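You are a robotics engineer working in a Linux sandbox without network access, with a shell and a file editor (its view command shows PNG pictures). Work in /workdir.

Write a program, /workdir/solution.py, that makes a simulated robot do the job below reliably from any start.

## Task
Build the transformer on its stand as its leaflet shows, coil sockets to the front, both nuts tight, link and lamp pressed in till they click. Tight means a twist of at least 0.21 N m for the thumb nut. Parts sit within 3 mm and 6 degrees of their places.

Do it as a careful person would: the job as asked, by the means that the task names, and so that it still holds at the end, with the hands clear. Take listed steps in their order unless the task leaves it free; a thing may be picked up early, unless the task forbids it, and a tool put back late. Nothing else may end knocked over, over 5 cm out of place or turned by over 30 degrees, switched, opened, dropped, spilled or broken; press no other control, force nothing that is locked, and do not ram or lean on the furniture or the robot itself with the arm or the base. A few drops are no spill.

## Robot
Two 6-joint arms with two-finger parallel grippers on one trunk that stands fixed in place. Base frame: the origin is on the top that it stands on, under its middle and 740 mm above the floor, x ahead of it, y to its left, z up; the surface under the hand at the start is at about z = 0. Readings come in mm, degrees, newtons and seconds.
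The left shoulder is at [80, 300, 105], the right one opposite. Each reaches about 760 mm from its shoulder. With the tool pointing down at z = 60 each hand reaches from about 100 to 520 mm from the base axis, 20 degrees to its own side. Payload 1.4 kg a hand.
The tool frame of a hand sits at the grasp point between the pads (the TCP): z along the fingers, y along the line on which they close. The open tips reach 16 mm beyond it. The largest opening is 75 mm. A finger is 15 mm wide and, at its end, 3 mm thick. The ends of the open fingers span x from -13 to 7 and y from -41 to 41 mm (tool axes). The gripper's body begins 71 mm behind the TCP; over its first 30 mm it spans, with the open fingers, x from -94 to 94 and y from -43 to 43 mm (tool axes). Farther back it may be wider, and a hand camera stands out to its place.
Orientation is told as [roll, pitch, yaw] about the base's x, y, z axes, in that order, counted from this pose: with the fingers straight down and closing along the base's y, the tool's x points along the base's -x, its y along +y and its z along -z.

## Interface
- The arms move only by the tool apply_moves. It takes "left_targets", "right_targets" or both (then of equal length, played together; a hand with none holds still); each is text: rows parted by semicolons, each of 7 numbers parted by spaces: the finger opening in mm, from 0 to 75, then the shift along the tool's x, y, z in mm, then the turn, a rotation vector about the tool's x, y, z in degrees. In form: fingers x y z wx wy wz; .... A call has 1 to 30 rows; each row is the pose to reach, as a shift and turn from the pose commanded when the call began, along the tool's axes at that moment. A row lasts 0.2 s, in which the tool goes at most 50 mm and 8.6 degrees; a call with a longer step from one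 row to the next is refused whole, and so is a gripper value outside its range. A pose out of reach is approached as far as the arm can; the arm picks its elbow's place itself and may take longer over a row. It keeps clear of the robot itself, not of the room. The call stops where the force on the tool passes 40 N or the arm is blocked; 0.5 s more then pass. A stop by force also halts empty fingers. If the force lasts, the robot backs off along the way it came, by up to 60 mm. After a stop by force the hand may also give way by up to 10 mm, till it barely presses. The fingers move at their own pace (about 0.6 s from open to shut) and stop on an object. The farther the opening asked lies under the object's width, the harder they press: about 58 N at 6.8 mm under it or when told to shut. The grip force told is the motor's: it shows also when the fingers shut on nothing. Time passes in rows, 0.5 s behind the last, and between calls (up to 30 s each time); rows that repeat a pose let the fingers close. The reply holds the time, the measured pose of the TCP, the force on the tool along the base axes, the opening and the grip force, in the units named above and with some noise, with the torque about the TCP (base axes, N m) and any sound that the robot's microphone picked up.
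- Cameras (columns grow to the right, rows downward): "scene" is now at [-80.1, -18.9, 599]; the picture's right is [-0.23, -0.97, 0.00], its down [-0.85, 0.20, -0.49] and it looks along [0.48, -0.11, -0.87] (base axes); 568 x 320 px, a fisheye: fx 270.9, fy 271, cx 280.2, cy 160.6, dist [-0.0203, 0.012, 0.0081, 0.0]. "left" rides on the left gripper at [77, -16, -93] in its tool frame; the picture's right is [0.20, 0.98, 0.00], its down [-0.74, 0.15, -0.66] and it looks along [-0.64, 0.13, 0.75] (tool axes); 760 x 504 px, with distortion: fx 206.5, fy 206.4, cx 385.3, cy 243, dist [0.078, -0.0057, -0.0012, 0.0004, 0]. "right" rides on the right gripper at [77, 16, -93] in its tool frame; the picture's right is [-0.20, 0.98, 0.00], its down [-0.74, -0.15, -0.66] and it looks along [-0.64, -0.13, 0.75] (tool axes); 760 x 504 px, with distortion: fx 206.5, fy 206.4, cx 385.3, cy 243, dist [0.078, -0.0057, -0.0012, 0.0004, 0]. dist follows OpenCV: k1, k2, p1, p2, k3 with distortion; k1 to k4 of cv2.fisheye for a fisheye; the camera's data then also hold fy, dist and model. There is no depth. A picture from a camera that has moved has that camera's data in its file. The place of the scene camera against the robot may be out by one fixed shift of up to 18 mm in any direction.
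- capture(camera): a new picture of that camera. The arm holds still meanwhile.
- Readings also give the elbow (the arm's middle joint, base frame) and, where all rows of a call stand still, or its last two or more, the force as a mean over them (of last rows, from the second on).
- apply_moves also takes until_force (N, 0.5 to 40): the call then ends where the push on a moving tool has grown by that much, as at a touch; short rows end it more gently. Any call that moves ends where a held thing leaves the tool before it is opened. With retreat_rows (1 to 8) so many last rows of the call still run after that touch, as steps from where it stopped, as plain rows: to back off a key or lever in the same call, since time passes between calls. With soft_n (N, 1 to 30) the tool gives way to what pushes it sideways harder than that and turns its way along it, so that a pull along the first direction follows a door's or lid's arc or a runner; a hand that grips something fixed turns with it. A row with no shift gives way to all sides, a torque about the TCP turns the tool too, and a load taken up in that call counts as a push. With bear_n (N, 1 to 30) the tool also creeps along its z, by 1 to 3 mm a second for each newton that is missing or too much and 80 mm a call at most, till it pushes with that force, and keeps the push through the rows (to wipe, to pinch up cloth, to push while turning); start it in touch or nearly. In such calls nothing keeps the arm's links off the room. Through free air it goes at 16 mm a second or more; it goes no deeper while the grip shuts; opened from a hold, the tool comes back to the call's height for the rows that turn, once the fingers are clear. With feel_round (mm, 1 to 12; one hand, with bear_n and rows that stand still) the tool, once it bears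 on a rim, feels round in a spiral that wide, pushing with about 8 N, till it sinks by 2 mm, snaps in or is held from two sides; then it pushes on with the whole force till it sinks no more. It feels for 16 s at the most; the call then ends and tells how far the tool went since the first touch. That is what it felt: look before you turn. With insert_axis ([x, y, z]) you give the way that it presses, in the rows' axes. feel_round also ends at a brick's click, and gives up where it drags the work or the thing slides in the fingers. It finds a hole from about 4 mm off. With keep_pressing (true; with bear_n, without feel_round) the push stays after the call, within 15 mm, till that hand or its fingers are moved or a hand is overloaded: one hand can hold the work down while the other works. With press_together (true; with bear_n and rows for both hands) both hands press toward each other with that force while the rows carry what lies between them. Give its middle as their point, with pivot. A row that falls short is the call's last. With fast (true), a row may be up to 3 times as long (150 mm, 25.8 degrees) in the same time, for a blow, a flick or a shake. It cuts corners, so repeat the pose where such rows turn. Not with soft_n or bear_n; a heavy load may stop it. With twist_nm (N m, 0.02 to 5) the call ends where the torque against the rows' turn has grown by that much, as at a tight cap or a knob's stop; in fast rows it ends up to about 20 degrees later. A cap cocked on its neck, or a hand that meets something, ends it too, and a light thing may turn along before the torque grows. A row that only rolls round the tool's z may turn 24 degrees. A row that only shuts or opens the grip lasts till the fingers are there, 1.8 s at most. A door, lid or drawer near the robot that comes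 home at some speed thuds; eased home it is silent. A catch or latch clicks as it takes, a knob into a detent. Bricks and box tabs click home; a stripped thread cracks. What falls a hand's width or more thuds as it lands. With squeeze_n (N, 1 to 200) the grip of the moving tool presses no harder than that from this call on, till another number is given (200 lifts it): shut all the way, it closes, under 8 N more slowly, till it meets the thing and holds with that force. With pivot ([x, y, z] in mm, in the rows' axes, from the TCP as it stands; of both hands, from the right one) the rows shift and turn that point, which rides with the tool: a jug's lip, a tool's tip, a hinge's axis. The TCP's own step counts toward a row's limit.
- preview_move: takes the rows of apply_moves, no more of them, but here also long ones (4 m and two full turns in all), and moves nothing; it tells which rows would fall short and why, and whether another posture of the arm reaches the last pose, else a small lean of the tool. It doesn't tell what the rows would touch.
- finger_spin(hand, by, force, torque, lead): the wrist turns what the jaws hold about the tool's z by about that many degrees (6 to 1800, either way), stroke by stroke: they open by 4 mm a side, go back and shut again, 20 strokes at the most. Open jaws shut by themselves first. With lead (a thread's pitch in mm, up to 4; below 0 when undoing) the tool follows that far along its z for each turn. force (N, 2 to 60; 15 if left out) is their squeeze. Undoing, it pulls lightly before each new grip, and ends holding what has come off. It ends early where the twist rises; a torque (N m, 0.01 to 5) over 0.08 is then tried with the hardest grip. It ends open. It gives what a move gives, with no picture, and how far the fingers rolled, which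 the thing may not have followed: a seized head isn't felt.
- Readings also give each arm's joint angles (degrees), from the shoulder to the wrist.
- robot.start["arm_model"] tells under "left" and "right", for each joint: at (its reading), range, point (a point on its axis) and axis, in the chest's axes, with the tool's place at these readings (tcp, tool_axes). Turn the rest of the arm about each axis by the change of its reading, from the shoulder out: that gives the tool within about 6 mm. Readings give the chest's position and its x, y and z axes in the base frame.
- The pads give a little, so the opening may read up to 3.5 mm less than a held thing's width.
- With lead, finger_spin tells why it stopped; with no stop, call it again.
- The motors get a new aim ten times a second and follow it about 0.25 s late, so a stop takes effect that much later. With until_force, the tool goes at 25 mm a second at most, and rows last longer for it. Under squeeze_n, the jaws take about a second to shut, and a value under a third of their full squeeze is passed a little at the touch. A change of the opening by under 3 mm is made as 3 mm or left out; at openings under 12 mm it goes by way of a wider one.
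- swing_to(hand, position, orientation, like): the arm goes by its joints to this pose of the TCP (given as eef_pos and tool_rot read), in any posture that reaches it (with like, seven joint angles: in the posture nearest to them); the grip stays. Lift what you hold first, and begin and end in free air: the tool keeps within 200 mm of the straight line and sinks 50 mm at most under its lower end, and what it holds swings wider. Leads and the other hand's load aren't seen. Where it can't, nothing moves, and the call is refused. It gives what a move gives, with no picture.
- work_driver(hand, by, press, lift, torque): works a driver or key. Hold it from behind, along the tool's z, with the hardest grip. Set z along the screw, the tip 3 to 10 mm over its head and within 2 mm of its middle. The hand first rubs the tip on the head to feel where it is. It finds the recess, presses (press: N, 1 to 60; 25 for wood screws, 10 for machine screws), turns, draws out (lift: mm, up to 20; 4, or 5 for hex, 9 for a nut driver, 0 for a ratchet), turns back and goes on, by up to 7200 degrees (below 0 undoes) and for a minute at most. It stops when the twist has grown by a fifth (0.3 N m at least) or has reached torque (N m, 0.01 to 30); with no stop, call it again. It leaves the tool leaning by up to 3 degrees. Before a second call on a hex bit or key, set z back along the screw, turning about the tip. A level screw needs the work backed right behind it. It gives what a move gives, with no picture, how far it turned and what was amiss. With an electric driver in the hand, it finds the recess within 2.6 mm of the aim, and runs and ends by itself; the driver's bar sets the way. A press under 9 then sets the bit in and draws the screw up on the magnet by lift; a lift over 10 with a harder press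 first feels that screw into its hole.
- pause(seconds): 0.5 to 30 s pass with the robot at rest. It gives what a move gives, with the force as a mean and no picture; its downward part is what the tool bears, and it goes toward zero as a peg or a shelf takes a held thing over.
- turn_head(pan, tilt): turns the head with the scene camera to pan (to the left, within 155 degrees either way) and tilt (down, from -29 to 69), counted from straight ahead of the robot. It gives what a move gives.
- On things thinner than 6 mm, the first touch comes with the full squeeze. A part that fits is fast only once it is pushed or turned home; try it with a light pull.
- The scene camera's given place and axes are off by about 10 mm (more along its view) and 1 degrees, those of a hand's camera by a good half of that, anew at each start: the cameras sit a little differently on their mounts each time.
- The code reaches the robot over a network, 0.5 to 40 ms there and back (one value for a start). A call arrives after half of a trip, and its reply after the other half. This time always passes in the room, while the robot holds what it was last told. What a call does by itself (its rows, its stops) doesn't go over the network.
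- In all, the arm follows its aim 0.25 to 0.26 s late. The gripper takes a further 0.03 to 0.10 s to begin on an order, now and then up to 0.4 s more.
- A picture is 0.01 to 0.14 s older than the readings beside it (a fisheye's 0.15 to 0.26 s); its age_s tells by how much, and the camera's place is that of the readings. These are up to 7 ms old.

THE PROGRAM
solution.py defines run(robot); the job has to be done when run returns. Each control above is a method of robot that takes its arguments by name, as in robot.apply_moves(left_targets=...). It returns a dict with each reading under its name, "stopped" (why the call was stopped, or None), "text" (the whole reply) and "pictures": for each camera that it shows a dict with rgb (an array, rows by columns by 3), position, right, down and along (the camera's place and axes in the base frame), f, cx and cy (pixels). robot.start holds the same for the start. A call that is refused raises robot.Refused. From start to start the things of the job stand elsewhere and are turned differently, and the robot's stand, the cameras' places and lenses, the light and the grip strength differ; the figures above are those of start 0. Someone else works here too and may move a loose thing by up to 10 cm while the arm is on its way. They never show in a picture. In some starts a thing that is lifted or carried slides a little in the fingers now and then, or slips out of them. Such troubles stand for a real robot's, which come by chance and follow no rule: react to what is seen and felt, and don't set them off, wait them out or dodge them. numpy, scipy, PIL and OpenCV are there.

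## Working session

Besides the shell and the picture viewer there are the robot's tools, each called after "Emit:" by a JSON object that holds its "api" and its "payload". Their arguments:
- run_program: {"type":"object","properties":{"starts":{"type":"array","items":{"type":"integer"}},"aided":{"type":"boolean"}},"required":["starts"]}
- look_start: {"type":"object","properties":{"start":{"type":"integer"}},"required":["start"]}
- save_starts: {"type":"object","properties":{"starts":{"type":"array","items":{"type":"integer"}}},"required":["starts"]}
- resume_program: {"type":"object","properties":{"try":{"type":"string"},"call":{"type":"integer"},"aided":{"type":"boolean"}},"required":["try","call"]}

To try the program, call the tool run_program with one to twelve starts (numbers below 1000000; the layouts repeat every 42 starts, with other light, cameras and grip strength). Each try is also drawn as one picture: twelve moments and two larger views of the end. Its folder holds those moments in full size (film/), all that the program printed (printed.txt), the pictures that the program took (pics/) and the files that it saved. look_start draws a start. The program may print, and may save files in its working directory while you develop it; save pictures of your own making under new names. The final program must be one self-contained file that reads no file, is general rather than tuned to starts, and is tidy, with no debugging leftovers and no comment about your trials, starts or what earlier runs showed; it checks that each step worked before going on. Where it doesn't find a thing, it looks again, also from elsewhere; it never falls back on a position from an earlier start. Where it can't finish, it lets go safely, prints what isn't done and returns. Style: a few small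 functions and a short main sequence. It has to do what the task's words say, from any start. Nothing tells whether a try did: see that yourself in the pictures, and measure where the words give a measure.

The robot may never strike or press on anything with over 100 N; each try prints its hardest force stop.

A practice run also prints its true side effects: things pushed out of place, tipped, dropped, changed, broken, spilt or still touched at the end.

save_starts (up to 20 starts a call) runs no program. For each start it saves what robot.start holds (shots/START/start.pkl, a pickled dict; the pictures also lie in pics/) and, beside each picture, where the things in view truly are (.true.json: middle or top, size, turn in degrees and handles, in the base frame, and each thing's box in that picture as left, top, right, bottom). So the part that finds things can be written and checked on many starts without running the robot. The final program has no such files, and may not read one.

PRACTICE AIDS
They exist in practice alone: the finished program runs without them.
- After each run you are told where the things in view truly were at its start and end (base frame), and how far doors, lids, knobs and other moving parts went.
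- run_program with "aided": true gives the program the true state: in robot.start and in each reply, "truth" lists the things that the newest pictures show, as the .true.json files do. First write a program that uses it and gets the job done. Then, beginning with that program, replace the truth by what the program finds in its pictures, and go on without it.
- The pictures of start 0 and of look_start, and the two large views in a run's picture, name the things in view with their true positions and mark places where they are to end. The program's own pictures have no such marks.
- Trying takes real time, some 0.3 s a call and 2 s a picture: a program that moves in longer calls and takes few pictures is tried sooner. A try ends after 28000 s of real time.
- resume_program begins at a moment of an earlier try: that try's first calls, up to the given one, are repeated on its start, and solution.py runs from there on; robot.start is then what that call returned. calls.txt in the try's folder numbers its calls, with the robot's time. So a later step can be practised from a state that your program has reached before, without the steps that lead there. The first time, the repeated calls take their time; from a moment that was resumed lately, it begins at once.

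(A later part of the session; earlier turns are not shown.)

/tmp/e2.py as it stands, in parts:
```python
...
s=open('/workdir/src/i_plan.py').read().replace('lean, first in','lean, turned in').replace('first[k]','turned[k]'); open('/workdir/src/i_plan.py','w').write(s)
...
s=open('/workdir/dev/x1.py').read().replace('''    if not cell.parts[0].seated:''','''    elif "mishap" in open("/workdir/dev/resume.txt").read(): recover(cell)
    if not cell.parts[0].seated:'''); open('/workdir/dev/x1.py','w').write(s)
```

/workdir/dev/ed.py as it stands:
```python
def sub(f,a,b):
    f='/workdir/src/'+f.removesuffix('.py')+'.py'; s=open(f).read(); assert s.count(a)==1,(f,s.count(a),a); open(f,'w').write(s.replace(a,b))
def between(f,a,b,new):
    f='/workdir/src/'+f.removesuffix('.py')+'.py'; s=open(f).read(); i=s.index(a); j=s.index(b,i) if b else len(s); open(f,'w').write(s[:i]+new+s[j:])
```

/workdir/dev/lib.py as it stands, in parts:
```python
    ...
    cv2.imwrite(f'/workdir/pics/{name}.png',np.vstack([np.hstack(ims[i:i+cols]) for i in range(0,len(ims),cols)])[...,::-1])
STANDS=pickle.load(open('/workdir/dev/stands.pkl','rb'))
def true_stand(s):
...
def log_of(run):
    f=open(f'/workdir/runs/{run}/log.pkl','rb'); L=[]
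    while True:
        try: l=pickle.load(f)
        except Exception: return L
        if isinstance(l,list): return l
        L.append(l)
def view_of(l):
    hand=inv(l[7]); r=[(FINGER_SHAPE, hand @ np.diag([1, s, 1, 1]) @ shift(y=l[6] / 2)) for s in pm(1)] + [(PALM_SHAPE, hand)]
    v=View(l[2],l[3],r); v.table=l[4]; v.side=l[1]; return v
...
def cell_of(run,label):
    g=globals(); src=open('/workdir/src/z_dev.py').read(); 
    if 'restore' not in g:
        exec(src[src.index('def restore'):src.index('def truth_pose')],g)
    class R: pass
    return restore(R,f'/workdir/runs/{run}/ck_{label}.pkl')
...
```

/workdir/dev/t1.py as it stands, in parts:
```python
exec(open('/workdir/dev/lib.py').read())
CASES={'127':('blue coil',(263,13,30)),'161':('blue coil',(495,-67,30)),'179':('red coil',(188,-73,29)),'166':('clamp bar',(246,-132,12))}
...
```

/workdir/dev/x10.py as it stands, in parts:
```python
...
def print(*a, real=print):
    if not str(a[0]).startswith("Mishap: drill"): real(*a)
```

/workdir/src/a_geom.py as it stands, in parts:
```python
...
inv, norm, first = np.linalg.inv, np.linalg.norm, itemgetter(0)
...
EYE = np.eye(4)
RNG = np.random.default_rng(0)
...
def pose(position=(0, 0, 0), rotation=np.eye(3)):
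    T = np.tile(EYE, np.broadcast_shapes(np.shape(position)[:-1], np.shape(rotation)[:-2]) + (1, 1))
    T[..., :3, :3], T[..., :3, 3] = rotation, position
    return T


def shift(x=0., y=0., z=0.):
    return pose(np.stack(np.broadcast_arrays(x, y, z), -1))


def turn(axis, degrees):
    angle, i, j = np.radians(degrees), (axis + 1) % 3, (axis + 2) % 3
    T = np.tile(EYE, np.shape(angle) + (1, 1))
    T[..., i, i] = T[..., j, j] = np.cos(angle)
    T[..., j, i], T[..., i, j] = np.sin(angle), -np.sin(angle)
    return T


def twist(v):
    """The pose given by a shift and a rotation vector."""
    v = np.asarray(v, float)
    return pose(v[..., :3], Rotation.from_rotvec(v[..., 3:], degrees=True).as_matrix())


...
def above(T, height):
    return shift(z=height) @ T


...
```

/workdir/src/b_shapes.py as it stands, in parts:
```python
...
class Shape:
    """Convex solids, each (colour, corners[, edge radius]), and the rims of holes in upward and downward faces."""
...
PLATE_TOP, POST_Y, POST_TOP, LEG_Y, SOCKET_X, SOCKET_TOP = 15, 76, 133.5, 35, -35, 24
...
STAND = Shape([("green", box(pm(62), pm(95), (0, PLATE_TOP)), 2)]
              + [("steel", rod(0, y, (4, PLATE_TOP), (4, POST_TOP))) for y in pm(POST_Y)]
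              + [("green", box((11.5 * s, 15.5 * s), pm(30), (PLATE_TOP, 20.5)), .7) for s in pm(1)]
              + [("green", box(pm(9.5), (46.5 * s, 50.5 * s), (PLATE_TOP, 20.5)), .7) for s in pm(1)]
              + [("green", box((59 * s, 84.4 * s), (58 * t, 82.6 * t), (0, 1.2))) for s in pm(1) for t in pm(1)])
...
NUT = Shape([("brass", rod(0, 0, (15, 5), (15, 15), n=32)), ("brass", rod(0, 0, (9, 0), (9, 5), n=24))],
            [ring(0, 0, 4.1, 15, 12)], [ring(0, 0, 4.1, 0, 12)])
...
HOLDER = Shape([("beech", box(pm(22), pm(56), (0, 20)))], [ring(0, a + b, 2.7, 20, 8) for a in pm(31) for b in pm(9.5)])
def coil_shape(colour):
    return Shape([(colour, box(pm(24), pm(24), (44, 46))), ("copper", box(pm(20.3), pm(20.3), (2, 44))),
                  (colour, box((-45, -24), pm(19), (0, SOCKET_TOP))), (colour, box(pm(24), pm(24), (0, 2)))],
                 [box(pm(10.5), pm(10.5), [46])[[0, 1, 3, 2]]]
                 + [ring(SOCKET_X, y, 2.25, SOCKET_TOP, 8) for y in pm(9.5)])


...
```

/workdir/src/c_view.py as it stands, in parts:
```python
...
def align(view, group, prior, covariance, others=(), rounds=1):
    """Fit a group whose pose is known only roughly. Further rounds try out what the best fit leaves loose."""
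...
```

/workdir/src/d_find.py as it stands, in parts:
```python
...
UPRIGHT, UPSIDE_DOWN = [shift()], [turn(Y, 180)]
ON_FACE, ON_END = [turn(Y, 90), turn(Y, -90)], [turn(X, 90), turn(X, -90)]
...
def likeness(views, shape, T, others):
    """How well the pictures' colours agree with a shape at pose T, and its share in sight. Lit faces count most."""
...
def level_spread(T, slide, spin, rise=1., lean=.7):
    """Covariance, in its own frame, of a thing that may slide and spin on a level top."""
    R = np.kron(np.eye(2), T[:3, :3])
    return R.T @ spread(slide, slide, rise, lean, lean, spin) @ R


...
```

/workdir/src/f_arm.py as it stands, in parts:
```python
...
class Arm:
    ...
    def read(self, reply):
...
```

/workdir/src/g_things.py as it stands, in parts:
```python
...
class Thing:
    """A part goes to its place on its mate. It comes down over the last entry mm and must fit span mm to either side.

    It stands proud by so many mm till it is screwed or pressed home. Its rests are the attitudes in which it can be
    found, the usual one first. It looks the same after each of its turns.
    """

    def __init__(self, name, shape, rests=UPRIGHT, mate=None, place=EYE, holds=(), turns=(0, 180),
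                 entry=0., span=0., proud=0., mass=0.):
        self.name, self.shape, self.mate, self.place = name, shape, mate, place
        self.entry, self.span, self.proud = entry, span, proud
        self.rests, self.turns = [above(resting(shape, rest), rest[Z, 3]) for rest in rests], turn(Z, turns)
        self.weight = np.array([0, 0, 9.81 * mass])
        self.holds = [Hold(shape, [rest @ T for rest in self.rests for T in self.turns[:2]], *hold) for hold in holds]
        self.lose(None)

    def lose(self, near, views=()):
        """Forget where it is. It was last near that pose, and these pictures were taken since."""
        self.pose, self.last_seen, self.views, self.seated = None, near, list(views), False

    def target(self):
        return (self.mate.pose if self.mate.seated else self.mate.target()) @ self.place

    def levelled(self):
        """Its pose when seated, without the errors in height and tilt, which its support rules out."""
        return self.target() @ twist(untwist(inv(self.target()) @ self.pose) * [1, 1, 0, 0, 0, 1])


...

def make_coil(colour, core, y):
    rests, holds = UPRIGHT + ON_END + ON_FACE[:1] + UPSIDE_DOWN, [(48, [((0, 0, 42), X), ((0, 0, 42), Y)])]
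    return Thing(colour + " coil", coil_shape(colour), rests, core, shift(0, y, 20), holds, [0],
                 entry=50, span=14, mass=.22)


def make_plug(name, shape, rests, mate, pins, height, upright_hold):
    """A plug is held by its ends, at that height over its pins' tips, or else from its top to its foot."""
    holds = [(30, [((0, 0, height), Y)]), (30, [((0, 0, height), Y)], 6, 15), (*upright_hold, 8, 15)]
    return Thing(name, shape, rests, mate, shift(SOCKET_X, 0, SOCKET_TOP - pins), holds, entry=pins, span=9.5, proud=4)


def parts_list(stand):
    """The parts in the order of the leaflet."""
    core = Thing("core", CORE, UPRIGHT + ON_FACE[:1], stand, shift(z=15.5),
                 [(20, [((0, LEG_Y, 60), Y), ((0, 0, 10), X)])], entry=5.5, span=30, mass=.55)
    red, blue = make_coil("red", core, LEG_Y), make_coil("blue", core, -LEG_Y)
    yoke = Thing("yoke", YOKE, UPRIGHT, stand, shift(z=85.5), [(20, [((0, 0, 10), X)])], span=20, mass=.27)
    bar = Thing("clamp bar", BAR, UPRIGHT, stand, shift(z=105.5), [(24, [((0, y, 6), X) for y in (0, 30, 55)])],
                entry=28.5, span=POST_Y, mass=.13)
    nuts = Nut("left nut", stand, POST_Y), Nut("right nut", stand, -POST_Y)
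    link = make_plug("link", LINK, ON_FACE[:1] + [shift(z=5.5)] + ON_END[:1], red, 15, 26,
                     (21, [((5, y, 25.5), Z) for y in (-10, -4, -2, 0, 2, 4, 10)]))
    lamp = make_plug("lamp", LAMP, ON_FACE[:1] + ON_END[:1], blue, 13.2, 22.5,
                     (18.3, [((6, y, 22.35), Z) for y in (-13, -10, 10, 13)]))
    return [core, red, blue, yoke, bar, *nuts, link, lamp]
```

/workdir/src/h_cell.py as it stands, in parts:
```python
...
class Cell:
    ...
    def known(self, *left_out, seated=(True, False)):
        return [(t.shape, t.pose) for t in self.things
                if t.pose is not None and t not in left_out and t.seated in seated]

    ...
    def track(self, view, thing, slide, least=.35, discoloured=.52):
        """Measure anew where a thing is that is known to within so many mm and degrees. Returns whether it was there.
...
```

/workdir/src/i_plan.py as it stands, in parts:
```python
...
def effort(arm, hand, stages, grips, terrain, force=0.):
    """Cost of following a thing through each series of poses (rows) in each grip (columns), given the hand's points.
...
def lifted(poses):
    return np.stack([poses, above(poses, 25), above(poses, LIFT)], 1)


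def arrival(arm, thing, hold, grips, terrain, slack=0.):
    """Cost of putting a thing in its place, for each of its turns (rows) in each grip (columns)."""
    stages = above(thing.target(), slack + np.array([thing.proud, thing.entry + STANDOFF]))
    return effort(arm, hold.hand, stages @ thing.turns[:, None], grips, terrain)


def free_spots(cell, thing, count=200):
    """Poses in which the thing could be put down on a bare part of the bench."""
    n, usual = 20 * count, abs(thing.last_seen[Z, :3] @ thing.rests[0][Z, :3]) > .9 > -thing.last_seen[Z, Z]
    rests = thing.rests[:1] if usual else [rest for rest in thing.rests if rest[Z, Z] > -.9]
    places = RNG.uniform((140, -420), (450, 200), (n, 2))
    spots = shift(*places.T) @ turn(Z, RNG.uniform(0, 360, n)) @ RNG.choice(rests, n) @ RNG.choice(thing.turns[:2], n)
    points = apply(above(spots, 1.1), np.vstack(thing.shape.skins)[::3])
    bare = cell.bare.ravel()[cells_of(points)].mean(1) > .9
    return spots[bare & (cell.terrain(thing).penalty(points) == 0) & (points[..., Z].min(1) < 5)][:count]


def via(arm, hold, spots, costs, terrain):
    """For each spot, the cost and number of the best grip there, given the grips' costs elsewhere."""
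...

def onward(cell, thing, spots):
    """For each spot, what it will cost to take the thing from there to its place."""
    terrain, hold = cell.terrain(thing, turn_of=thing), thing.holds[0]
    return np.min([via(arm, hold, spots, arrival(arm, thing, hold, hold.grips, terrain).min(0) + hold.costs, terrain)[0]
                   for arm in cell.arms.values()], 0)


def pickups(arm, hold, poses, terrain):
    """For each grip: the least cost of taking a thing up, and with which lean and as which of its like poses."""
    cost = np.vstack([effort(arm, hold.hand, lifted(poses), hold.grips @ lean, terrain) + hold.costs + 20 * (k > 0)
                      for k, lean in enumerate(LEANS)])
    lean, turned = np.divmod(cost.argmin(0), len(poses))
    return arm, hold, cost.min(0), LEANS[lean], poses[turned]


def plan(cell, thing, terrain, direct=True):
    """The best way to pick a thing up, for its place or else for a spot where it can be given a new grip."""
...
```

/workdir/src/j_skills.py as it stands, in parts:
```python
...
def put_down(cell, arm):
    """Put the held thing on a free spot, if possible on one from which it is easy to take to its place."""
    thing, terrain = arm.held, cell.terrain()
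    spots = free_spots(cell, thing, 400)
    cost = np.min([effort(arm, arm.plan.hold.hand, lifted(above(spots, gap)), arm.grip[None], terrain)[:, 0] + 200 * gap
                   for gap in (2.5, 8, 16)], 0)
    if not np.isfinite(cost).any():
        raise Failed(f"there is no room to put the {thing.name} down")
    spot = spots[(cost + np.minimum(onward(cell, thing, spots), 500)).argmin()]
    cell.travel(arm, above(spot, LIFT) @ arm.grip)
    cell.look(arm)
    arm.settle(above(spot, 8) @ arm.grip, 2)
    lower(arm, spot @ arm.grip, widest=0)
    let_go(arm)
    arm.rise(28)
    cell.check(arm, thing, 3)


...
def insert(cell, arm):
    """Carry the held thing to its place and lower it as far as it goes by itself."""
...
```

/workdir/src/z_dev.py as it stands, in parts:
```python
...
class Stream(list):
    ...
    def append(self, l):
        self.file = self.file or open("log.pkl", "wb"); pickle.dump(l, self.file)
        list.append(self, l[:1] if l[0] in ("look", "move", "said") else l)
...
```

View /workdir/runs/039_start278/film.png

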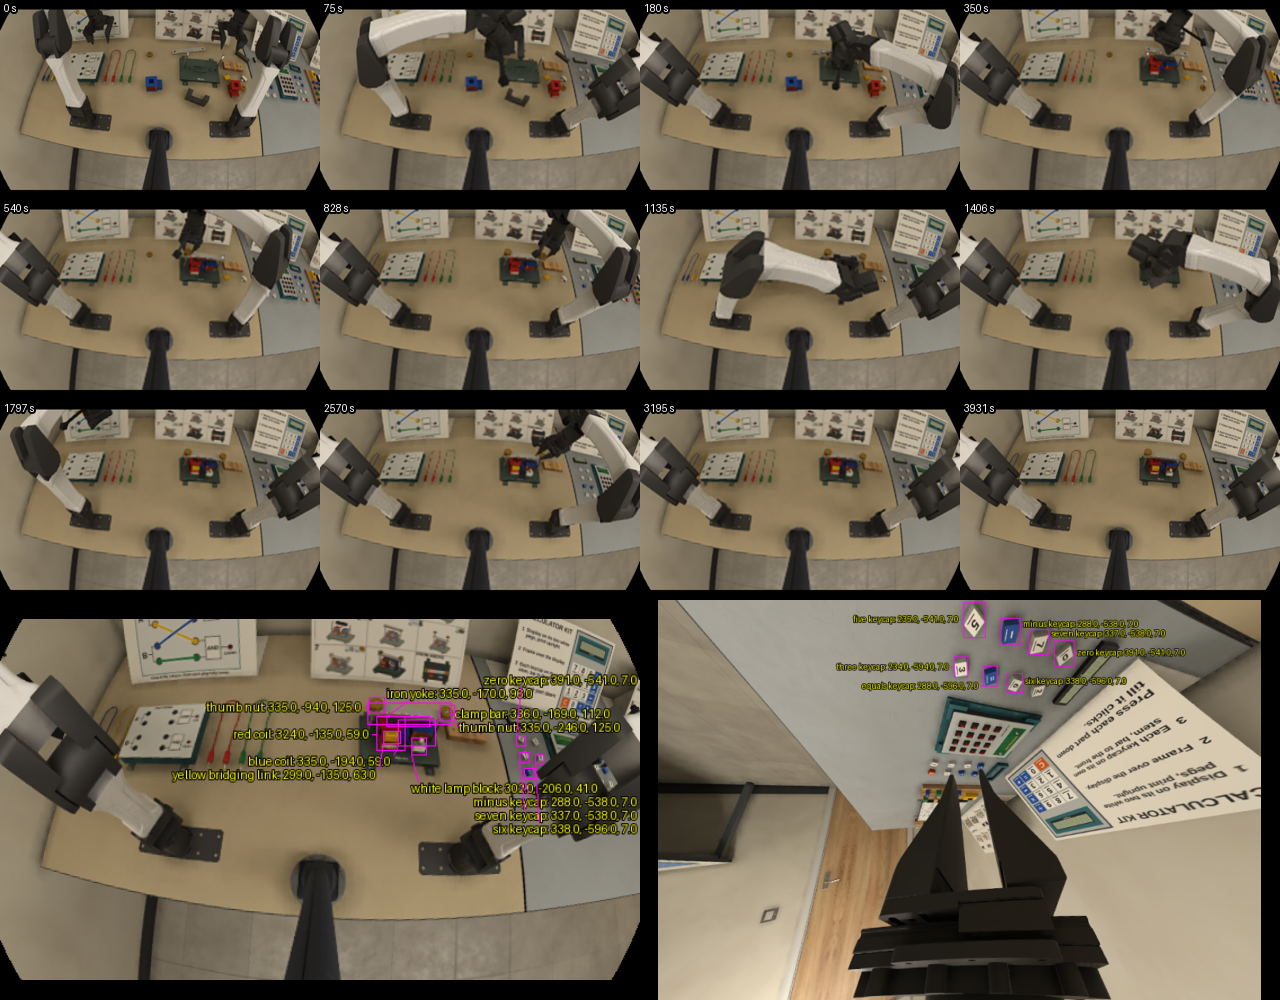

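View /workdir/runs/039_start262/film.png

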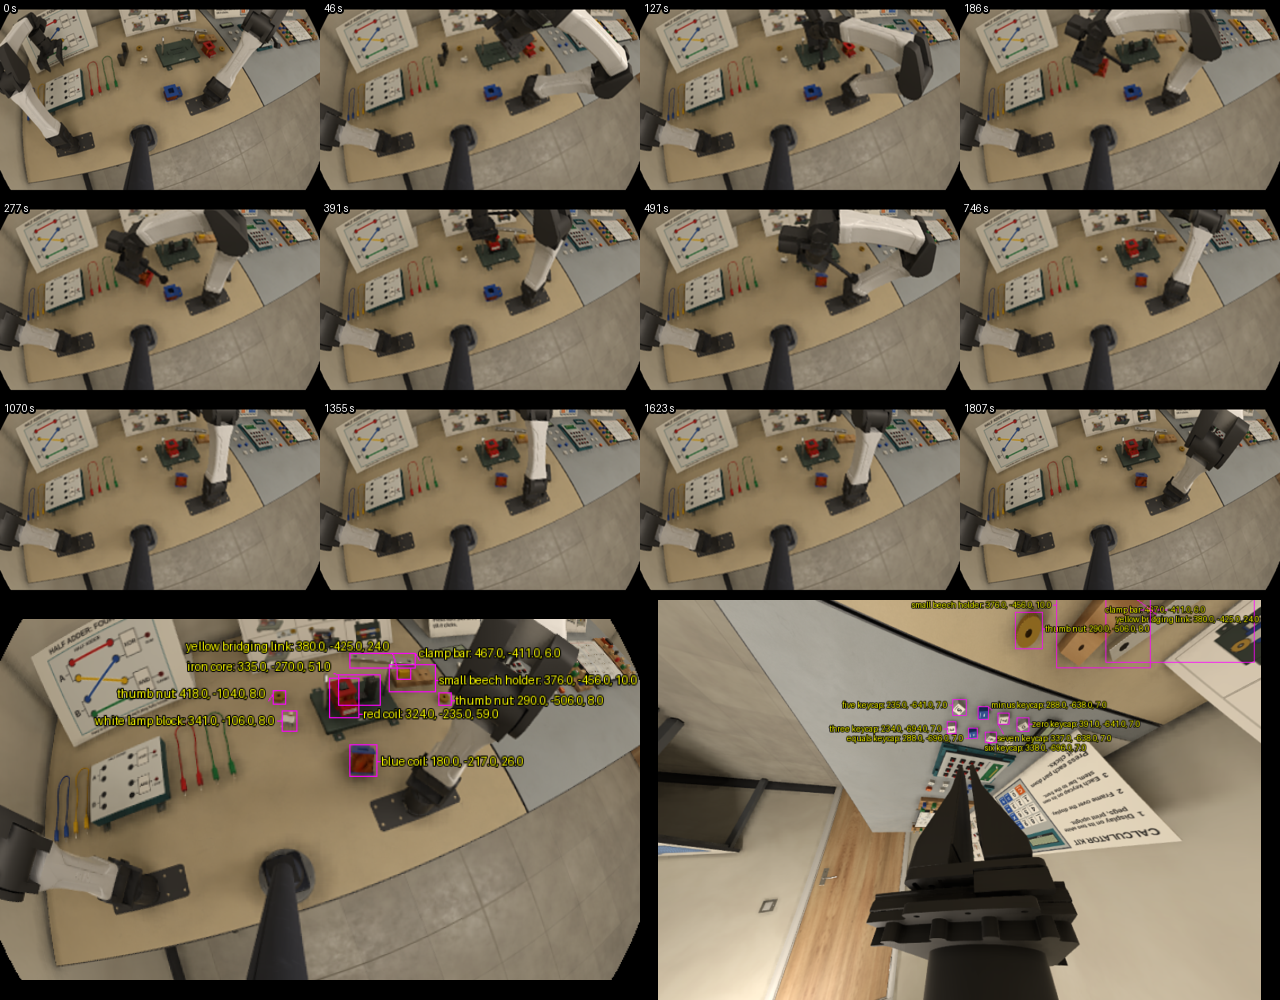

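```bash
cd /workdir && for d in runs/039_start* runs/038_start21[0-6]; do echo $d $(stat -c '%y' $d/solution.py $d/film.png | cut -c12-19) $(ls $d/pics | wc -l) $(stat -c '%y' $d/pics/$(ls $d/pics | head -1) | cut -c12-19); done; ls runs/039_start278/pics | sed -n 1,70p | tr '\n' ' '; echo; ls runs/039_start262/pics | grep png | sed -n 25,70p | tr '\n' ' '; ls runs | grep -E '^03[56]' | tr '\n' ' '; ls -la runs/036_*/log.pkl | head -3; cat dev/ed.py; sed -n 1,40p dev/final.py; grep -n "def check" -A12 src/h_cell.py; grep -n "def in_place" -A18 src/h_cell.py; grep -n "def track" -A16 src/h_cell.py
```

```text
runs/039_start253 09:45:13 00:00:00 178 00:00:00
runs/039_start255 09:44:43 00:00:00 224 00:00:00
runs/039_start259 09:44:42 00:00:00 188 00:00:00
runs/039_start260 09:45:17 00:00:00 222 00:00:00
runs/039_start262 09:44:43 00:00:00 286 00:00:00
runs/039_start263 09:45:12 00:00:00 190 00:00:00
runs/039_start267 09:44:06 00:00:00 204 00:00:00
runs/039_start269 09:44:05 00:00:00 218 00:00:00
runs/039_start272 09:45:17 00:00:00 188 00:00:00
runs/039_start275 09:44:06 00:00:00 204 00:00:00
runs/039_start278 09:44:05 00:00:00 412 00:00:00
runs/039_start287 09:44:39 00:00:00 206 00:00:00
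runs/038_start210 08:44:16 00:00:00 204 00:00:00
runs/038_start212 08:43:51 00:00:00 220 00:00:00
runs/038_start214 08:43:23 00:00:00 212 00:00:00
runs/038_start215 08:43:24 00:00:00 206 00:00:00
runs/038_start216 08:43:51 00:00:00 182 00:00:00
000_left.json 000_left.png 000_right.json 000_right.png 000_scene.json 000_scene.png 004_right.json 004_right.png 008_right.json 008_right.png 011_right.json 011_right.png 014_right.json 014_right.png 017_right.json 017_right.png 019_right.json 019_right.png 022_right.json 022_right.png 027_left.json 027_left.png 031_left.json 031_left.png 035_left.json 035_left.png 038_left.json 038_left.png 041_left.json 041_left.png 044_left.json 044_left.png 046_left.json 046_left.png 052_right.json 052_right.png 054_right.json 054_right.png 059_right.json 059_right.png 062_right.json 062_right.png 066_right.json 066_right.png 080_right.json 080_right.png 083_right.json 083_right.png 085_right.json 085_right.png 090_right.json 090_right.png 093_right.json 093_right.png 096_right.json 096_right.png 1000_left.json 1000_left.png 1002_left.json 1002_left.png 1008_right.json 1008_right.png 1010_right.json 1010_right.png 1013_right.json 1013_right.png 1015_right.json 1015_right.png 1017_right.json 1017_right.png 
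091_right.png 099_right.png 102_right.png 105_right.png 113_right.png 116_right.png 123_right.png 126_right.png 128_right.png 136_right.png 139_right.png 146_right.png 149_right.png 151_right.png 156_right.png 158_right.png 166_right.png 169_right.png 172_right.png 183_right.png 186_right.png 193_right.png 197_right.png 199_right.png 206_right.png 210_right.png 217_right.png 219_right.png 221_right.png 230_right.png 233_right.png 235_right.png 253_right.png 255_right.png 258_right.png 266_right.png 271_right.png 274_right.png 284_right.png 286_right.png 298_right.png 302_right.png 304_right.png 306_right.png 309_right.png 311_right.png 035_start43 035_start45 035_start49 035_start50 035_start52 035_start57 035_start60 035_start63 035_start75 035_start77 035_start82 035_start95 036_start100 036_start101 036_start103 036_start106 036_start107 036_start108 036_start109 036_start110 036_start111 036_start112 036_start113 036_start115 -rw-r--r-- 1 agent agent 128656552 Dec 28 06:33 runs/036_start100/log.pkl
-rw-r--r-- 1 agent agent 140440573 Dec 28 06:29 runs/036_start101/log.pkl
-rw-r--r-- 1 agent agent 111164761 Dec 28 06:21 runs/036_start103/log.pkl
def sub(f,a,b):
    f='/workdir/src/'+f.removesuffix('.py')+'.py'; s=open(f).read(); assert s.count(a)==1,(f,s.count(a),a); open(f,'w').write(s.replace(a,b))
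def between(f,a,b,new):
    f='/workdir/src/'+f.removesuffix('.py')+'.py'; s=open(f).read(); i=s.index(a); j=s.index(b,i) if b else len(s); open(f,'w').write(s[:i]+new+s[j:])
import glob,re,sys
src=''.join(open(f).read() for f in sorted(glob.glob('/workdir/src/[a-y]_*.py')))
out=[]
for line in src.split('\n'):
    s=line.strip()
    if s.startswith(('note(','checkpoint(')) or s.endswith('# dev'): continue
    out.append(line)
text='\n'.join(out).rstrip('\n')+'\n'
assert 'note(' not in text and 'checkpoint' not in text
open(sys.argv[1] if len(sys.argv)>1 else '/workdir/solution.py','w').write(text)
compile(text,'final','exec')
print(len(out),'lines; long:',sum(len(l)>130 for l in out))
73:    def check(self, arm, thing, slide):
74-        """Look at a thing that should be near the hand, and give it up as lost if it isn't."""
75-        view = self.look(arm)
76-        if not self.track(view, thing, slide, .47 if thing.shape is NUT else .35):
77-            thing.lose(thing.pose, [view])
78-            raise Failed(f"the {thing.name} is not where it was")
79-
80-    def viewpoints(self, arm, target, terrain, lowest=150):
81-        """Many raised postures that face the target, with their cameras' poses."""
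82-        bearing = np.degrees(np.arctan2(*(target - SHOULDER[arm.side])[1::-1]))
83-        q = RNG.uniform([bearing - 50, -45, 35, -40, -30, -105], [bearing + 50, 45, 130, 10, 30, 105], (6000, 6))
84-        q[:, 3] += 180 - q[:, 1] - q[:, 2]
85-        tools = arm.model.tool(q)
152:    def in_place(self, view, thing, **shares):
153-        """Whether a picture shows the thing sitting in its place. If it is not even near it, it is lost."""
154-        place = thing.pose = above(thing.target(), thing.proud)
155-        if self.track(view, thing, 2.5, **shares):
156-            off = untwist(inv(place) @ thing.pose)
157-            note("seated", thing.name, off)
158-            allowed = np.array([2.6 if thing.entry else 1.7, 3, 3.5]) * (1 + thing.proud / 2)
159-            thing.seated = all([norm(off[:2]), abs(off[Z]), norm(off[3:])] < allowed)
160-            if thing.seated:
161-                thing.pose = above(place, np.clip(off[Z], -thing.proud, 0)) if thing.proud else thing.levelled()
162-        else:
163-            thing.lose(place)
164-        return thing.seated
165-
166-    def holding(self, thing):
167-        return next((arm for arm in self.arms.values() if arm.held is thing), None)
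168-
169-    def find_if_lost(self, thing):
170-        """Look at the thing's place if it may have fallen in, then round where it was last, then everywhere."""
59:    def track(self, view, thing, slide, least=.35, discoloured=.52):
60-        """Measure anew where a thing is that is known to within so many mm and degrees. Returns whether it was there.
61-
62-        The least share of its outline that must show is higher where the colours do not agree.
63-        """
64-        others, shape = self.known(thing), thing.shape
65-        doubt = level_spread(thing.pose, slide, slide, slide / 3, 25 / shape.reach)
66-        fit = align(view, [(shape, EYE)], thing.pose, doubt, others)
67-        alike = likeness([view], shape, fit.pose, others)[0]
68-        note("track", thing.name, round(fit.share, 2), round(fit.support), round(alike, 2), untwist(inv(thing.pose) @ fit.pose))
69-        if fit.share > (least if alike > (-.11 if shape is LAMP else .1) else discoloured):
70-            thing.pose = fit.pose
71-        return thing.pose is fit.pose
72-
73-    def check(self, arm, thing, slide):
74-        """Look at a thing that should be near the hand, and give it up as lost if it isn't."""
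75-        view = self.look(arm)
```

```bash
cd /workdir && cat > dev/cs.py <<'E'
import sys,glob,cv2,numpy as np,os
run,a,b,name=sys.argv[1],int(sys.argv[2]),int(sys.argv[3]),sys.argv[4]
fs=sorted([(int(os.path.basename(f).split('_')[0]),f) for f in glob.glob(f'/workdir/runs/{run}/pics/*.png')])
ims=[]
for n,f in fs:
    if a<=n<=b:
        im=cv2.imread(f)[::-1,::-1][40:400,170:590].copy(); im=(255*(im/255.)**.75).astype(np.uint8)
        cv2.putText(im,os.path.basename(f)[:-4],(5,20),0,.6,(0,255,0),2); ims.append(cv2.resize(im,None,fx=.85,fy=.85,interpolation=cv2.INTER_AREA))
ims=ims[:16]
while len(ims)%4: ims.append(ims[0]*0)
cv2.imwrite(f'/workdir/pics/{name}.png',np.vstack([np.hstack(ims[i:i+4]) for i in range(0,len(ims),4)]))
E
python dev/cs.py 039_start278 110 200 a; python dev/cs.py 039_start262 225 335 b
```

```text
(no output)
```

View /workdir/pics/a.png

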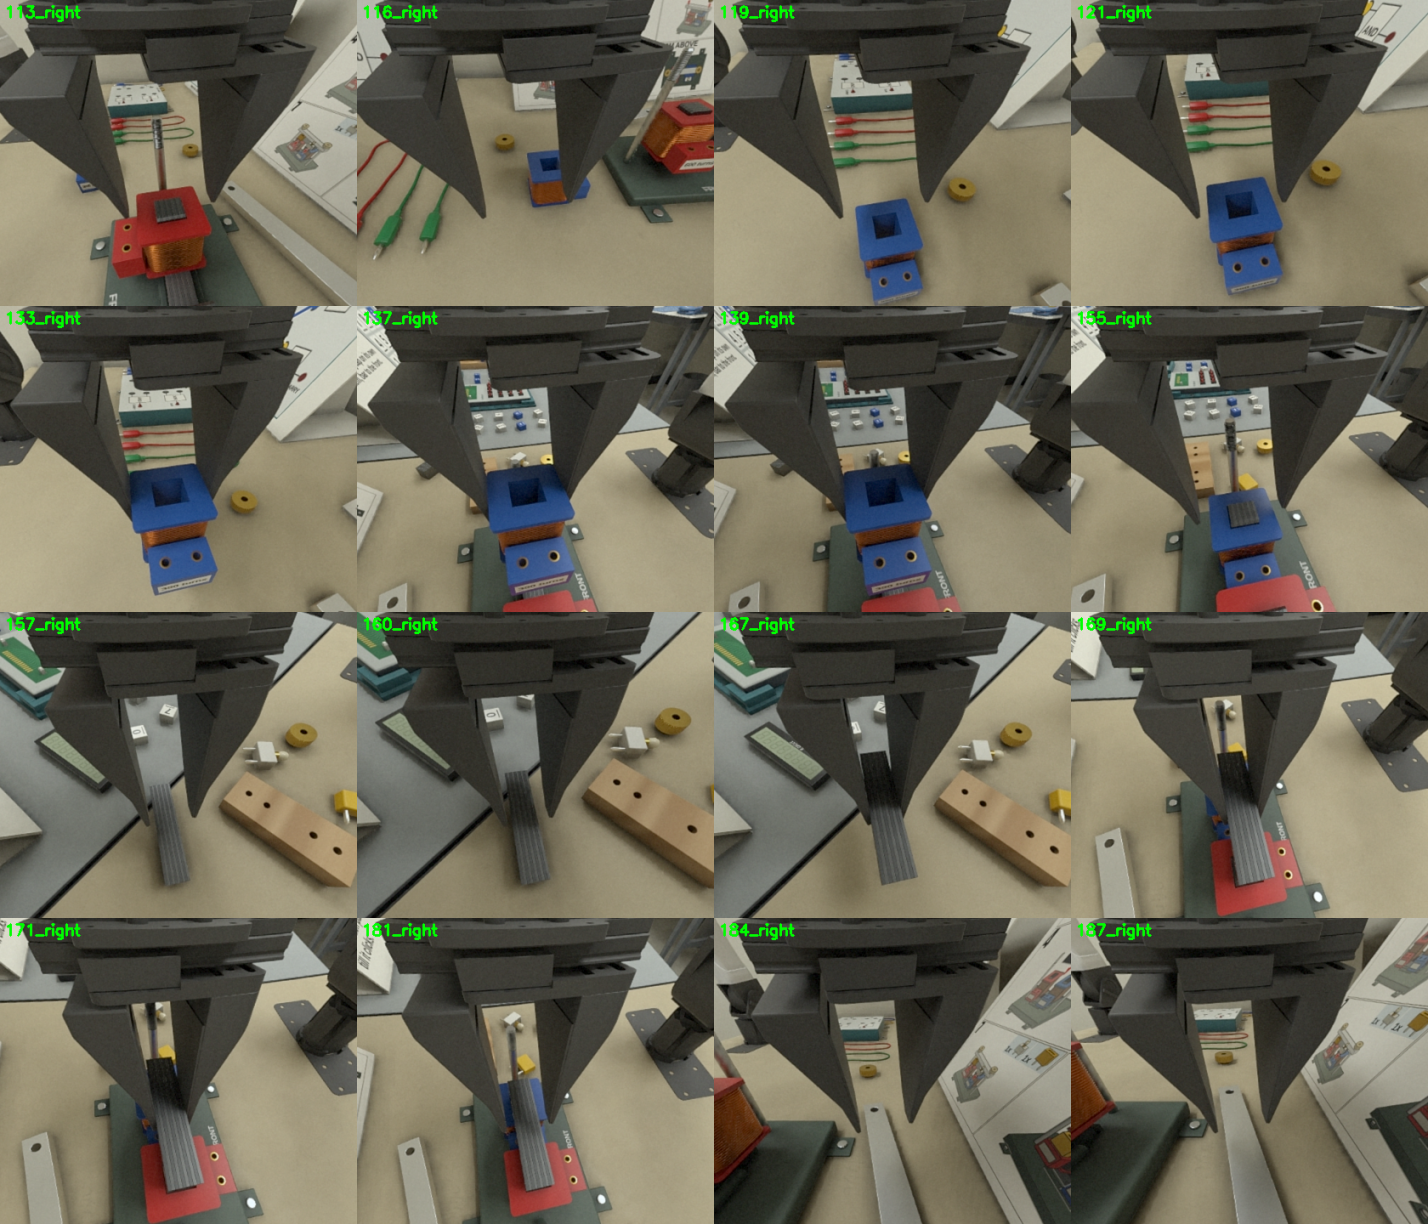

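View /workdir/pics/b.png

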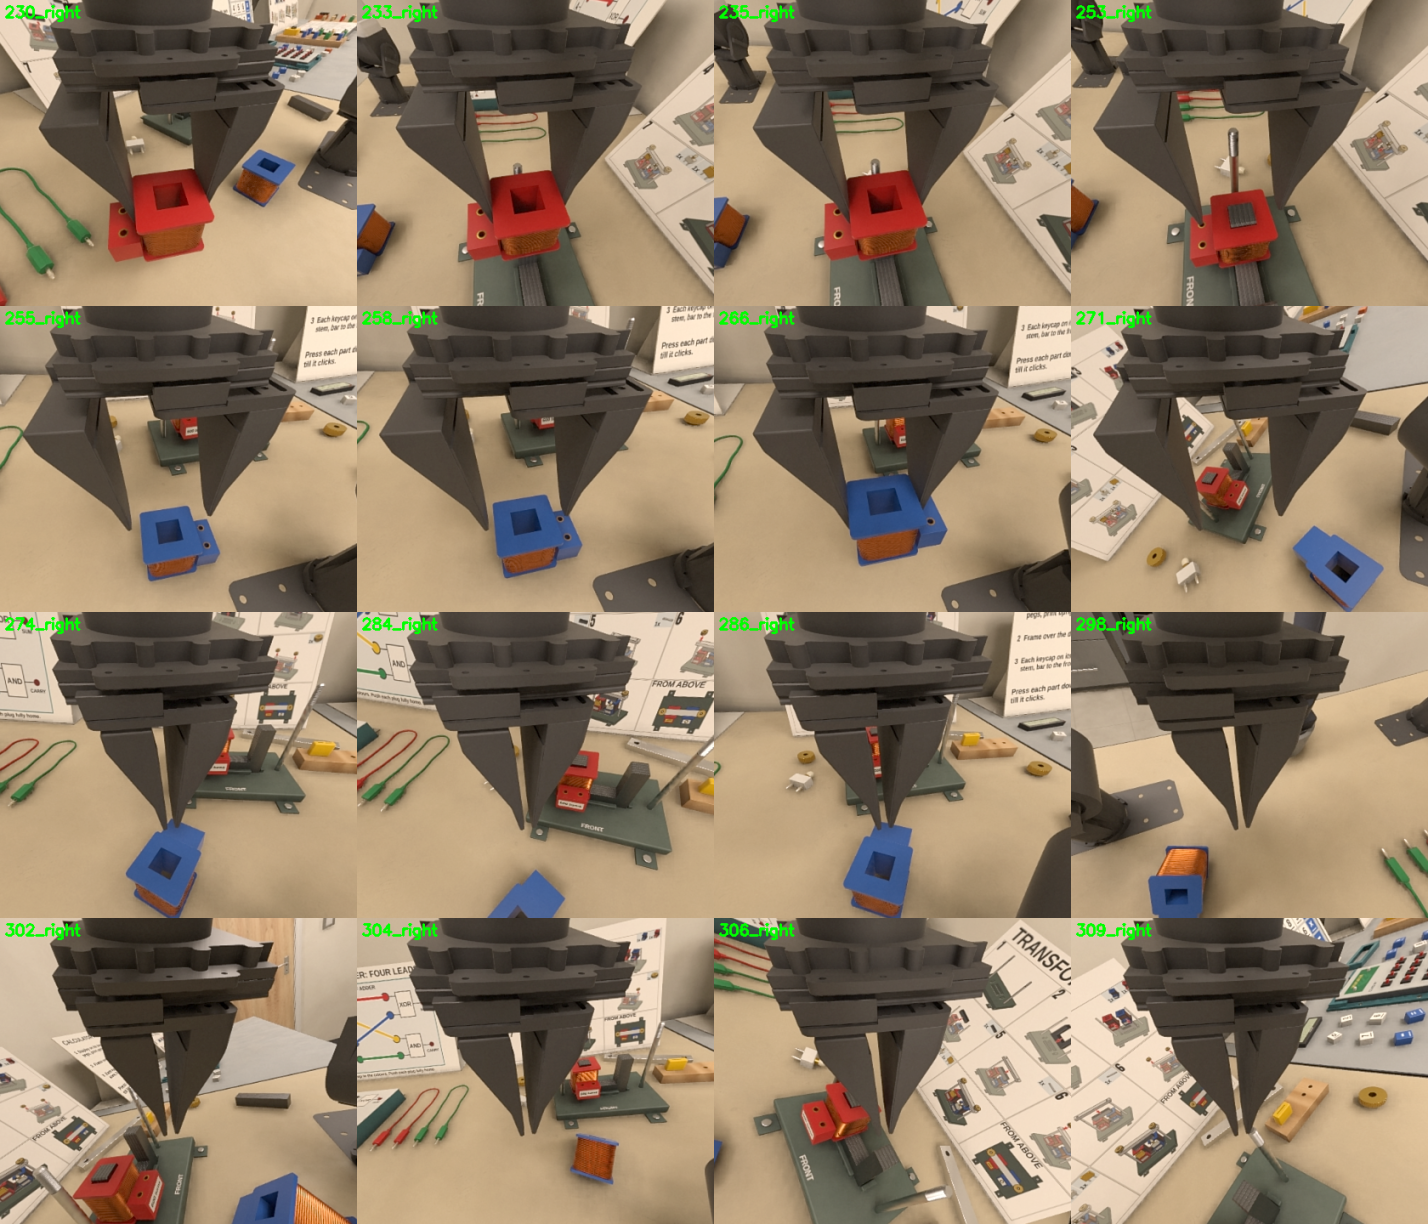

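```bash
cd /workdir && cp -r src dev/src_v1 && cat > dev/e40.py <<'E'
import sys; sys.path.insert(0,'/workdir/dev')
from ed import *
sub('g_things','''    found, the usual one first. It looks the same after each of its turns.
    """
''','''    found, the usual one first. It looks the same after each of its turns, and nearly so in each of its doubles.
    """
    doubles = ()
''')
between('g_things','def make_coil(','def make_plug(','''class Coil(Thing):
    """A coil, whose socket block alone tells which way round it is. Head down, it is taken by its foot."""
    doubles = [*turn(Z, [90, 180, 270]), *shift(z=46) @ turn(Z, [0, 90, 180, 270]) @ turn(Y, 180)]

    def __init__(self, colour, core, y):
        rests = UPRIGHT + ON_FACE[:1] + ON_END + UPSIDE_DOWN + [turn(Y, -133.7)]
        holds = [(48, [((0, 0, 42), X), ((0, 0, 42), Y)]), (48, [((x, 0, 4), Y) for x in (0, 12)], 10, 200)]
        super().__init__(colour + " coil", coil_shape(colour), rests, core, shift(0, y, 20), holds, [0],
                         entry=50, span=14, mass=.22)


''')
sub('g_things','make_coil("red", core, LEG_Y), make_coil("blue", core, -LEG_Y)','Coil("red", core, LEG_Y), Coil("blue", core, -LEG_Y)')
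sub('h_cell','''    def check(self, arm, thing, slide):
''','''    def mistaken(self, view, thing):
        """Whether the colours in a picture fit one of the thing's doubles better than its own pose."""
        fits = [likeness([view], thing.shape, thing.pose @ T, self.known(thing))[0] for T in [EYE, *thing.doubles]]
        return max(fits) > fits[0] + .08

    def check(self, arm, thing, slide):
''')
sub('h_cell','''.47 if thing.shape is NUT else .35):''','''.47 if thing.shape is NUT else .35) or self.mistaken(view, thing):''')
sub('i_plan','''[rest for rest in thing.rests if rest[Z, Z] > -.9]''','''thing.rests[:-1] if thing.rests[-1][Z, Z] < -.5 else thing.rests''')
between('i_plan','def onward(','def pickups(','''def onward(cell, thing, spots):
    """For each spot, what it will cost to take the thing to its place: much if it needs yet another grip."""
    terrain, hold = cell.terrain(thing, turn_of=thing), thing.holds[0]
    costs = [via(arm, hold, spots, arrival(arm, thing, hold, hold.grips, terrain).min(0) + hold.costs, terrain)[0]
             for arm in cell.arms.values()]
    ups = np.array([(rest @ thing.turns[:2])[:, Z, :3] for rest in thing.rests])
    return np.min([*costs, 500 + 80 * (ups @ spots[:, Z, :3].T).max(1).argmax(0)], 0)


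''')
sub('i_plan','np.minimum(onward(cell, thing, spots), 500)','onward(cell, thing, spots)')
sub('j_skills','np.minimum(onward(cell, thing, spots), 500)','onward(cell, thing, spots)')
E
python dev/e40.py && cat > dev/t2.py <<'E'
exec(open('/workdir/dev/lib.py').read())
stand=Thing("stand",STAND); things={t.name:t for t in [stand,Thing("holder",HOLDER)]+parts_list(stand)}
good=[];bad=[]
for run in sys.argv[1:]:
    L=log_of(run); last=None
    for l in L:
        if l[0]=='look': last=l
        if l[0]=='track' and 'coil' in l[1] and last[11] is None and l[2]>.35:
            P=dict(last[12]); t=things[l[1]]
            if l[1] not in P or P[l[1]][2,3]>20: continue
            T=P[l[1]]@twist(l[5]); v=view_of(last); others=[(things[n].shape,p) for n,p in P.items() if n!=l[1]]
            f=[likeness([v],t.shape,T@D,others)[0] for D in [EYE,*t.doubles]]; good.append(max(f[1:])-f[0])
            if good[-1]>0: print(run,l[1],l[2],np.round(f,2))
            W=T@t.doubles[RNG.integers(3)]; fit=align(v,[(t.shape,EYE)],W,level_spread(W,3,3,1,.6),others)
            f=[likeness([v],t.shape,fit.pose@D,others)[0] for D in [EYE,*t.doubles]]; bad.append(max(f[1:])-f[0])
print('right pose:',np.sort(good)[::-1][:14],len(good)); print('wrong pose:',np.sort(bad)[:14])
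E
cat > dev/t3.py <<'E'
exec(open('/workdir/dev/lib.py').read())
cell=cell_of(sys.argv[1],'core'); t=cell.parts[1]; names='up face end end down tilt'.split()
print(list(cell.arms),[len(h.grips) for h in t.holds])
def name(T): return names[np.argmax([r[Z,:3]@T[Z,:3] for r in t.rests])]
for k in (4,5,2,1):
    t.last_seen=t.rests[0]; t.pose=None; s=free_spots(cell,t,40); s=s[norm(s[:,:2,3]-[250,-200],axis=1).argmin()]
    t.pose=shift(*s[:2,3])@turn(Z,RNG.uniform(0,360))@t.rests[k]; out=[]; t0=time.time()
    for step in range(5):
        p=plan(cell,t,cell.terrain(t)); out.append(f"{name(t.pose)} h{t.holds.index(p.hold)} {p.cost:.0f}")
        if p.direct or not np.isfinite(p.cost): break
        t.pose=None; spots=free_spots(cell,t,400); terrain=cell.terrain()
        cost=np.min([effort(p.arm,p.hold.hand,lifted(above(spots,g)),p.grip[None],terrain)[:,0]+200*g for g in (2.5,8,16)],0)
        t.pose=spots[(cost+onward(cell,t,spots)).argmin()]
    print(' -> '.join(out),'DIRECT' if p.direct else '',f'{time.time()-t0:.0f}s',flush=True)
E
export OMP_NUM_THREADS=1 OPENBLAS_NUM_THREADS=1; (timeout 100 python dev/t2.py 036_start100 036_start101 036_start103 036_start106 036_start107 036_start108 036_start109 036_start110 036_start111 036_start112 036_start113 036_start115 > dev/t2.out 2>&1 &) ; timeout 100 python dev/t3.py 036_start100; cat dev/t2.out
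```

```text
['right', 'left'] [830, 853]
down h1 283 -> face h0 57 DIRECT 9s
tilt h1 1036 -> down h1 1029 -> down h1 1028 -> down h1 278 -> face h0 31  40s
end h0 21 -> end h0 18 DIRECT 9s
face h0 60 -> face h0 55 DIRECT 9s
036_start100 red coil 0.64 [0.89 0.94 0.7  0.54 0.55 0.54 0.68 0.65]
036_start100 red coil 0.61 [0.91 0.93 0.66 0.55 0.57 0.53 0.59 0.65]
036_start101 red coil 0.65 [0.97 0.55 0.6  0.98 0.59 0.69 0.86 0.52]
036_start101 blue coil 0.66 [0.89 0.43 0.51 0.92 0.47 0.51 0.69 0.37]
036_start103 red coil 0.67 [0.99 0.58 0.6  1.   0.6  0.63 0.86 0.5 ]
036_start103 red coil 0.63 [0.97 0.53 0.64 0.99 0.72 0.62 0.93 0.5 ]
036_start103 blue coil 0.65 [0.88 0.46 0.52 0.9  0.49 0.5  0.68 0.41]
036_start103 blue coil 0.64 [0.87 0.45 0.51 0.9  0.59 0.49 0.78 0.41]
036_start106 red coil 0.6 [0.93 0.95 0.67 0.56 0.52 0.54 0.61 0.63]
036_start106 red coil 0.61 [0.94 0.95 0.66 0.57 0.52 0.56 0.59 0.64]
036_start106 blue coil 0.6 [0.87 0.41 0.47 0.9  0.42 0.47 0.62 0.38]
036_start106 blue coil 0.63 [0.86 0.42 0.49 0.86 0.57 0.48 0.8  0.41]
036_start107 red coil 0.68 [0.96 1.   0.75 0.6  0.58 0.62 0.74 0.64]
036_start107 red coil 0.66 [0.96 1.   0.76 0.65 0.62 0.62 0.74 0.64]
036_start108 red coil 0.66 [0.9  0.95 0.64 0.55 0.68 0.55 0.69 0.87]
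036_start108 red coil 0.62 [0.91 0.94 0.68 0.53 0.66 0.58 0.64 0.71]
036_start109 red coil 0.68 [0.99 0.57 0.59 0.99 0.56 0.6  0.84 0.51]
036_start109 red coil 0.68 [0.98 0.53 0.55 0.98 0.72 0.63 0.93 0.45]
036_start110 red coil 0.67 [0.97 0.55 0.7  0.99 0.76 0.63 0.92 0.47]
036_start110 blue coil 0.68 [0.9  0.95 0.6  0.5  0.63 0.45 0.84 0.54]
036_start111 red coil 0.67 [0.9  0.92 0.63 0.54 0.52 0.52 0.67 0.64]
036_start112 red coil 0.66 [0.97 0.52 0.58 0.98 0.54 0.64 0.8  0.49]
036_start112 red coil 0.62 [0.95 0.55 0.61 1.   0.59 0.63 0.85 0.49]
036_start112 blue coil 0.67 [0.92 0.47 0.53 0.94 0.47 0.52 0.7  0.38]
036_start112 blue coil 0.67 [0.91 0.44 0.58 0.95 0.63 0.52 0.83 0.37]
036_start113 red coil 0.66 [0.99 0.62 0.6  0.99 0.58 0.59 0.92 0.55]
036_start113 blue coil 0.59 [0.91 0.45 0.52 0.91 0.59 0.54 0.85 0.4 ]
036_start115 red coil 0.68 [0.93 0.96 0.66 0.58 0.59 0.51 0.76 0.61]
036_start115 red coil 0.69 [0.93 0.95 0.7  0.55 0.68 0.53 0.75 0.63]
right pose: [0.06 0.05 0.05 0.05 0.04 0.04 0.04 0.03 0.03 0.03 0.03 0.03 0.03 0.02] 57
wrong pose: [-0.05 -0.04 -0.04 -0.03 -0.01 -0.01 -0.01 -0.01 -0.    0.01  0.01  0.02  0.02  0.02]
```

```bash
cd /workdir && cat > dev/e41.py <<'E'
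import sys; sys.path.insert(0,'/workdir/dev')
from ed import *
sub('g_things','''    found, the usual one first. It looks the same after each of its turns, and nearly so in each of its doubles.
    """
    doubles = ()
''','''    found, the usual one first. It looks the same after each of its turns.
    """
''')
sub('g_things','''    doubles = [*turn(Z, [90, 180, 270]), *shift(z=46) @ turn(Z, [0, 90, 180, 270]) @ turn(Y, 180)]
''','')
sub('g_things','''                         entry=50, span=14, mass=.22)
''','''                         entry=50, span=14, mass=.22)
        top, winding, block, foot = self.shape.solids
        self.body, self.block = Shape([top, winding, foot]), Shape([block])

    def misjudged(self, view, others):
        """Whether a picture shows the socket block on another side than its pose has it."""
        sides, others = self.pose @ turn(Z, [0, 90, 180, 270]), others + [(self.body, self.pose)]
        signs = [np.prod(likeness([view], self.block, T, others)) for T in sides]
        return max(signs) > signs[0] + .15
''')
between('h_cell','    def mistaken(','    def check(','')
sub('h_cell','''        if not self.track(view, thing, slide, .47 if thing.shape is NUT else .35) or self.mistaken(view, thing):
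''','''        there = self.track(view, thing, slide, .47 if thing.shape is NUT else .35)
        if not there or isinstance(thing, Coil) and thing.misjudged(view, self.known(thing)):
''')
E
python dev/e41.py && cat > dev/t2.py <<'E'
exec(open('/workdir/dev/lib.py').read())
stand=Thing("stand",STAND); things={t.name:t for t in [stand,Thing("holder",HOLDER)]+parts_list(stand)}
good=[];bad=[]
def signs(t,v,T,others): return [np.prod(likeness([v],t.block,S,others+[(t.body,T)])) for S in T@turn(Z,[0,90,180,270])]
for run in sys.argv[1:]:
    L=log_of(run); last=None
    for l in L:
        if l[0]=='look': last=l
        if l[0]=='track' and 'coil' in l[1] and last[11] is None and l[2]>.35:
            P=dict(last[12]); t=things[l[1]]
            if l[1] not in P or P[l[1]][2,3]>20: continue
            T=P[l[1]]@twist(l[5]); v=view_of(last); others=[(things[n].shape,p) for n,p in P.items() if n!=l[1]]
            f=signs(t,v,T,others); good.append(max(f[1:])-f[0])
            if good[-1]>-.15: print(run,l[1],l[2],np.round(f,2))
            for a in (90,180,270):
                W=T@turn(Z,a); fit=align(v,[(t.shape,EYE)],W,level_spread(W,3,3,1,.6),others)
                f=signs(t,v,fit.pose,others); bad.append(max(f[1:])-f[0])
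print('right pose:',np.sort(good)[::-1][:14],len(good)); print('wrong pose:',np.sort(bad)[:20],len(bad))
E
export OMP_NUM_THREADS=1 OPENBLAS_NUM_THREADS=1; (timeout 100 python dev/t2.py $(ls runs | grep ^036) > dev/t2.out 2>&1 &) ; timeout 100 python dev/t2.py $(ls runs | grep ^035); sleep 3; cat dev/t2.out
```

```text
right pose: [-0.3  -0.45 -0.46 -0.55 -0.66 -0.7  -0.7  -0.72 -0.73 -0.74 -0.76 -0.76 -0.76 -0.76] 55
wrong pose: [0.3  0.46 0.46 0.54 0.6  0.61 0.67 0.7  0.72 0.72 0.73 0.73 0.73 0.74 0.76 0.76 0.76 0.76 0.77 0.77] 165
right pose: [-0.18 -0.25 -0.25 -0.27 -0.27 -0.39 -0.44 -0.49 -0.51 -0.51 -0.62 -0.63 -0.7  -0.72] 57
wrong pose: [0.18 0.25 0.25 0.26 0.26 0.27 0.3  0.34 0.36 0.36 0.37 0.39 0.43 0.43 0.44 0.44 0.49 0.5  0.51 0.56] 171
```

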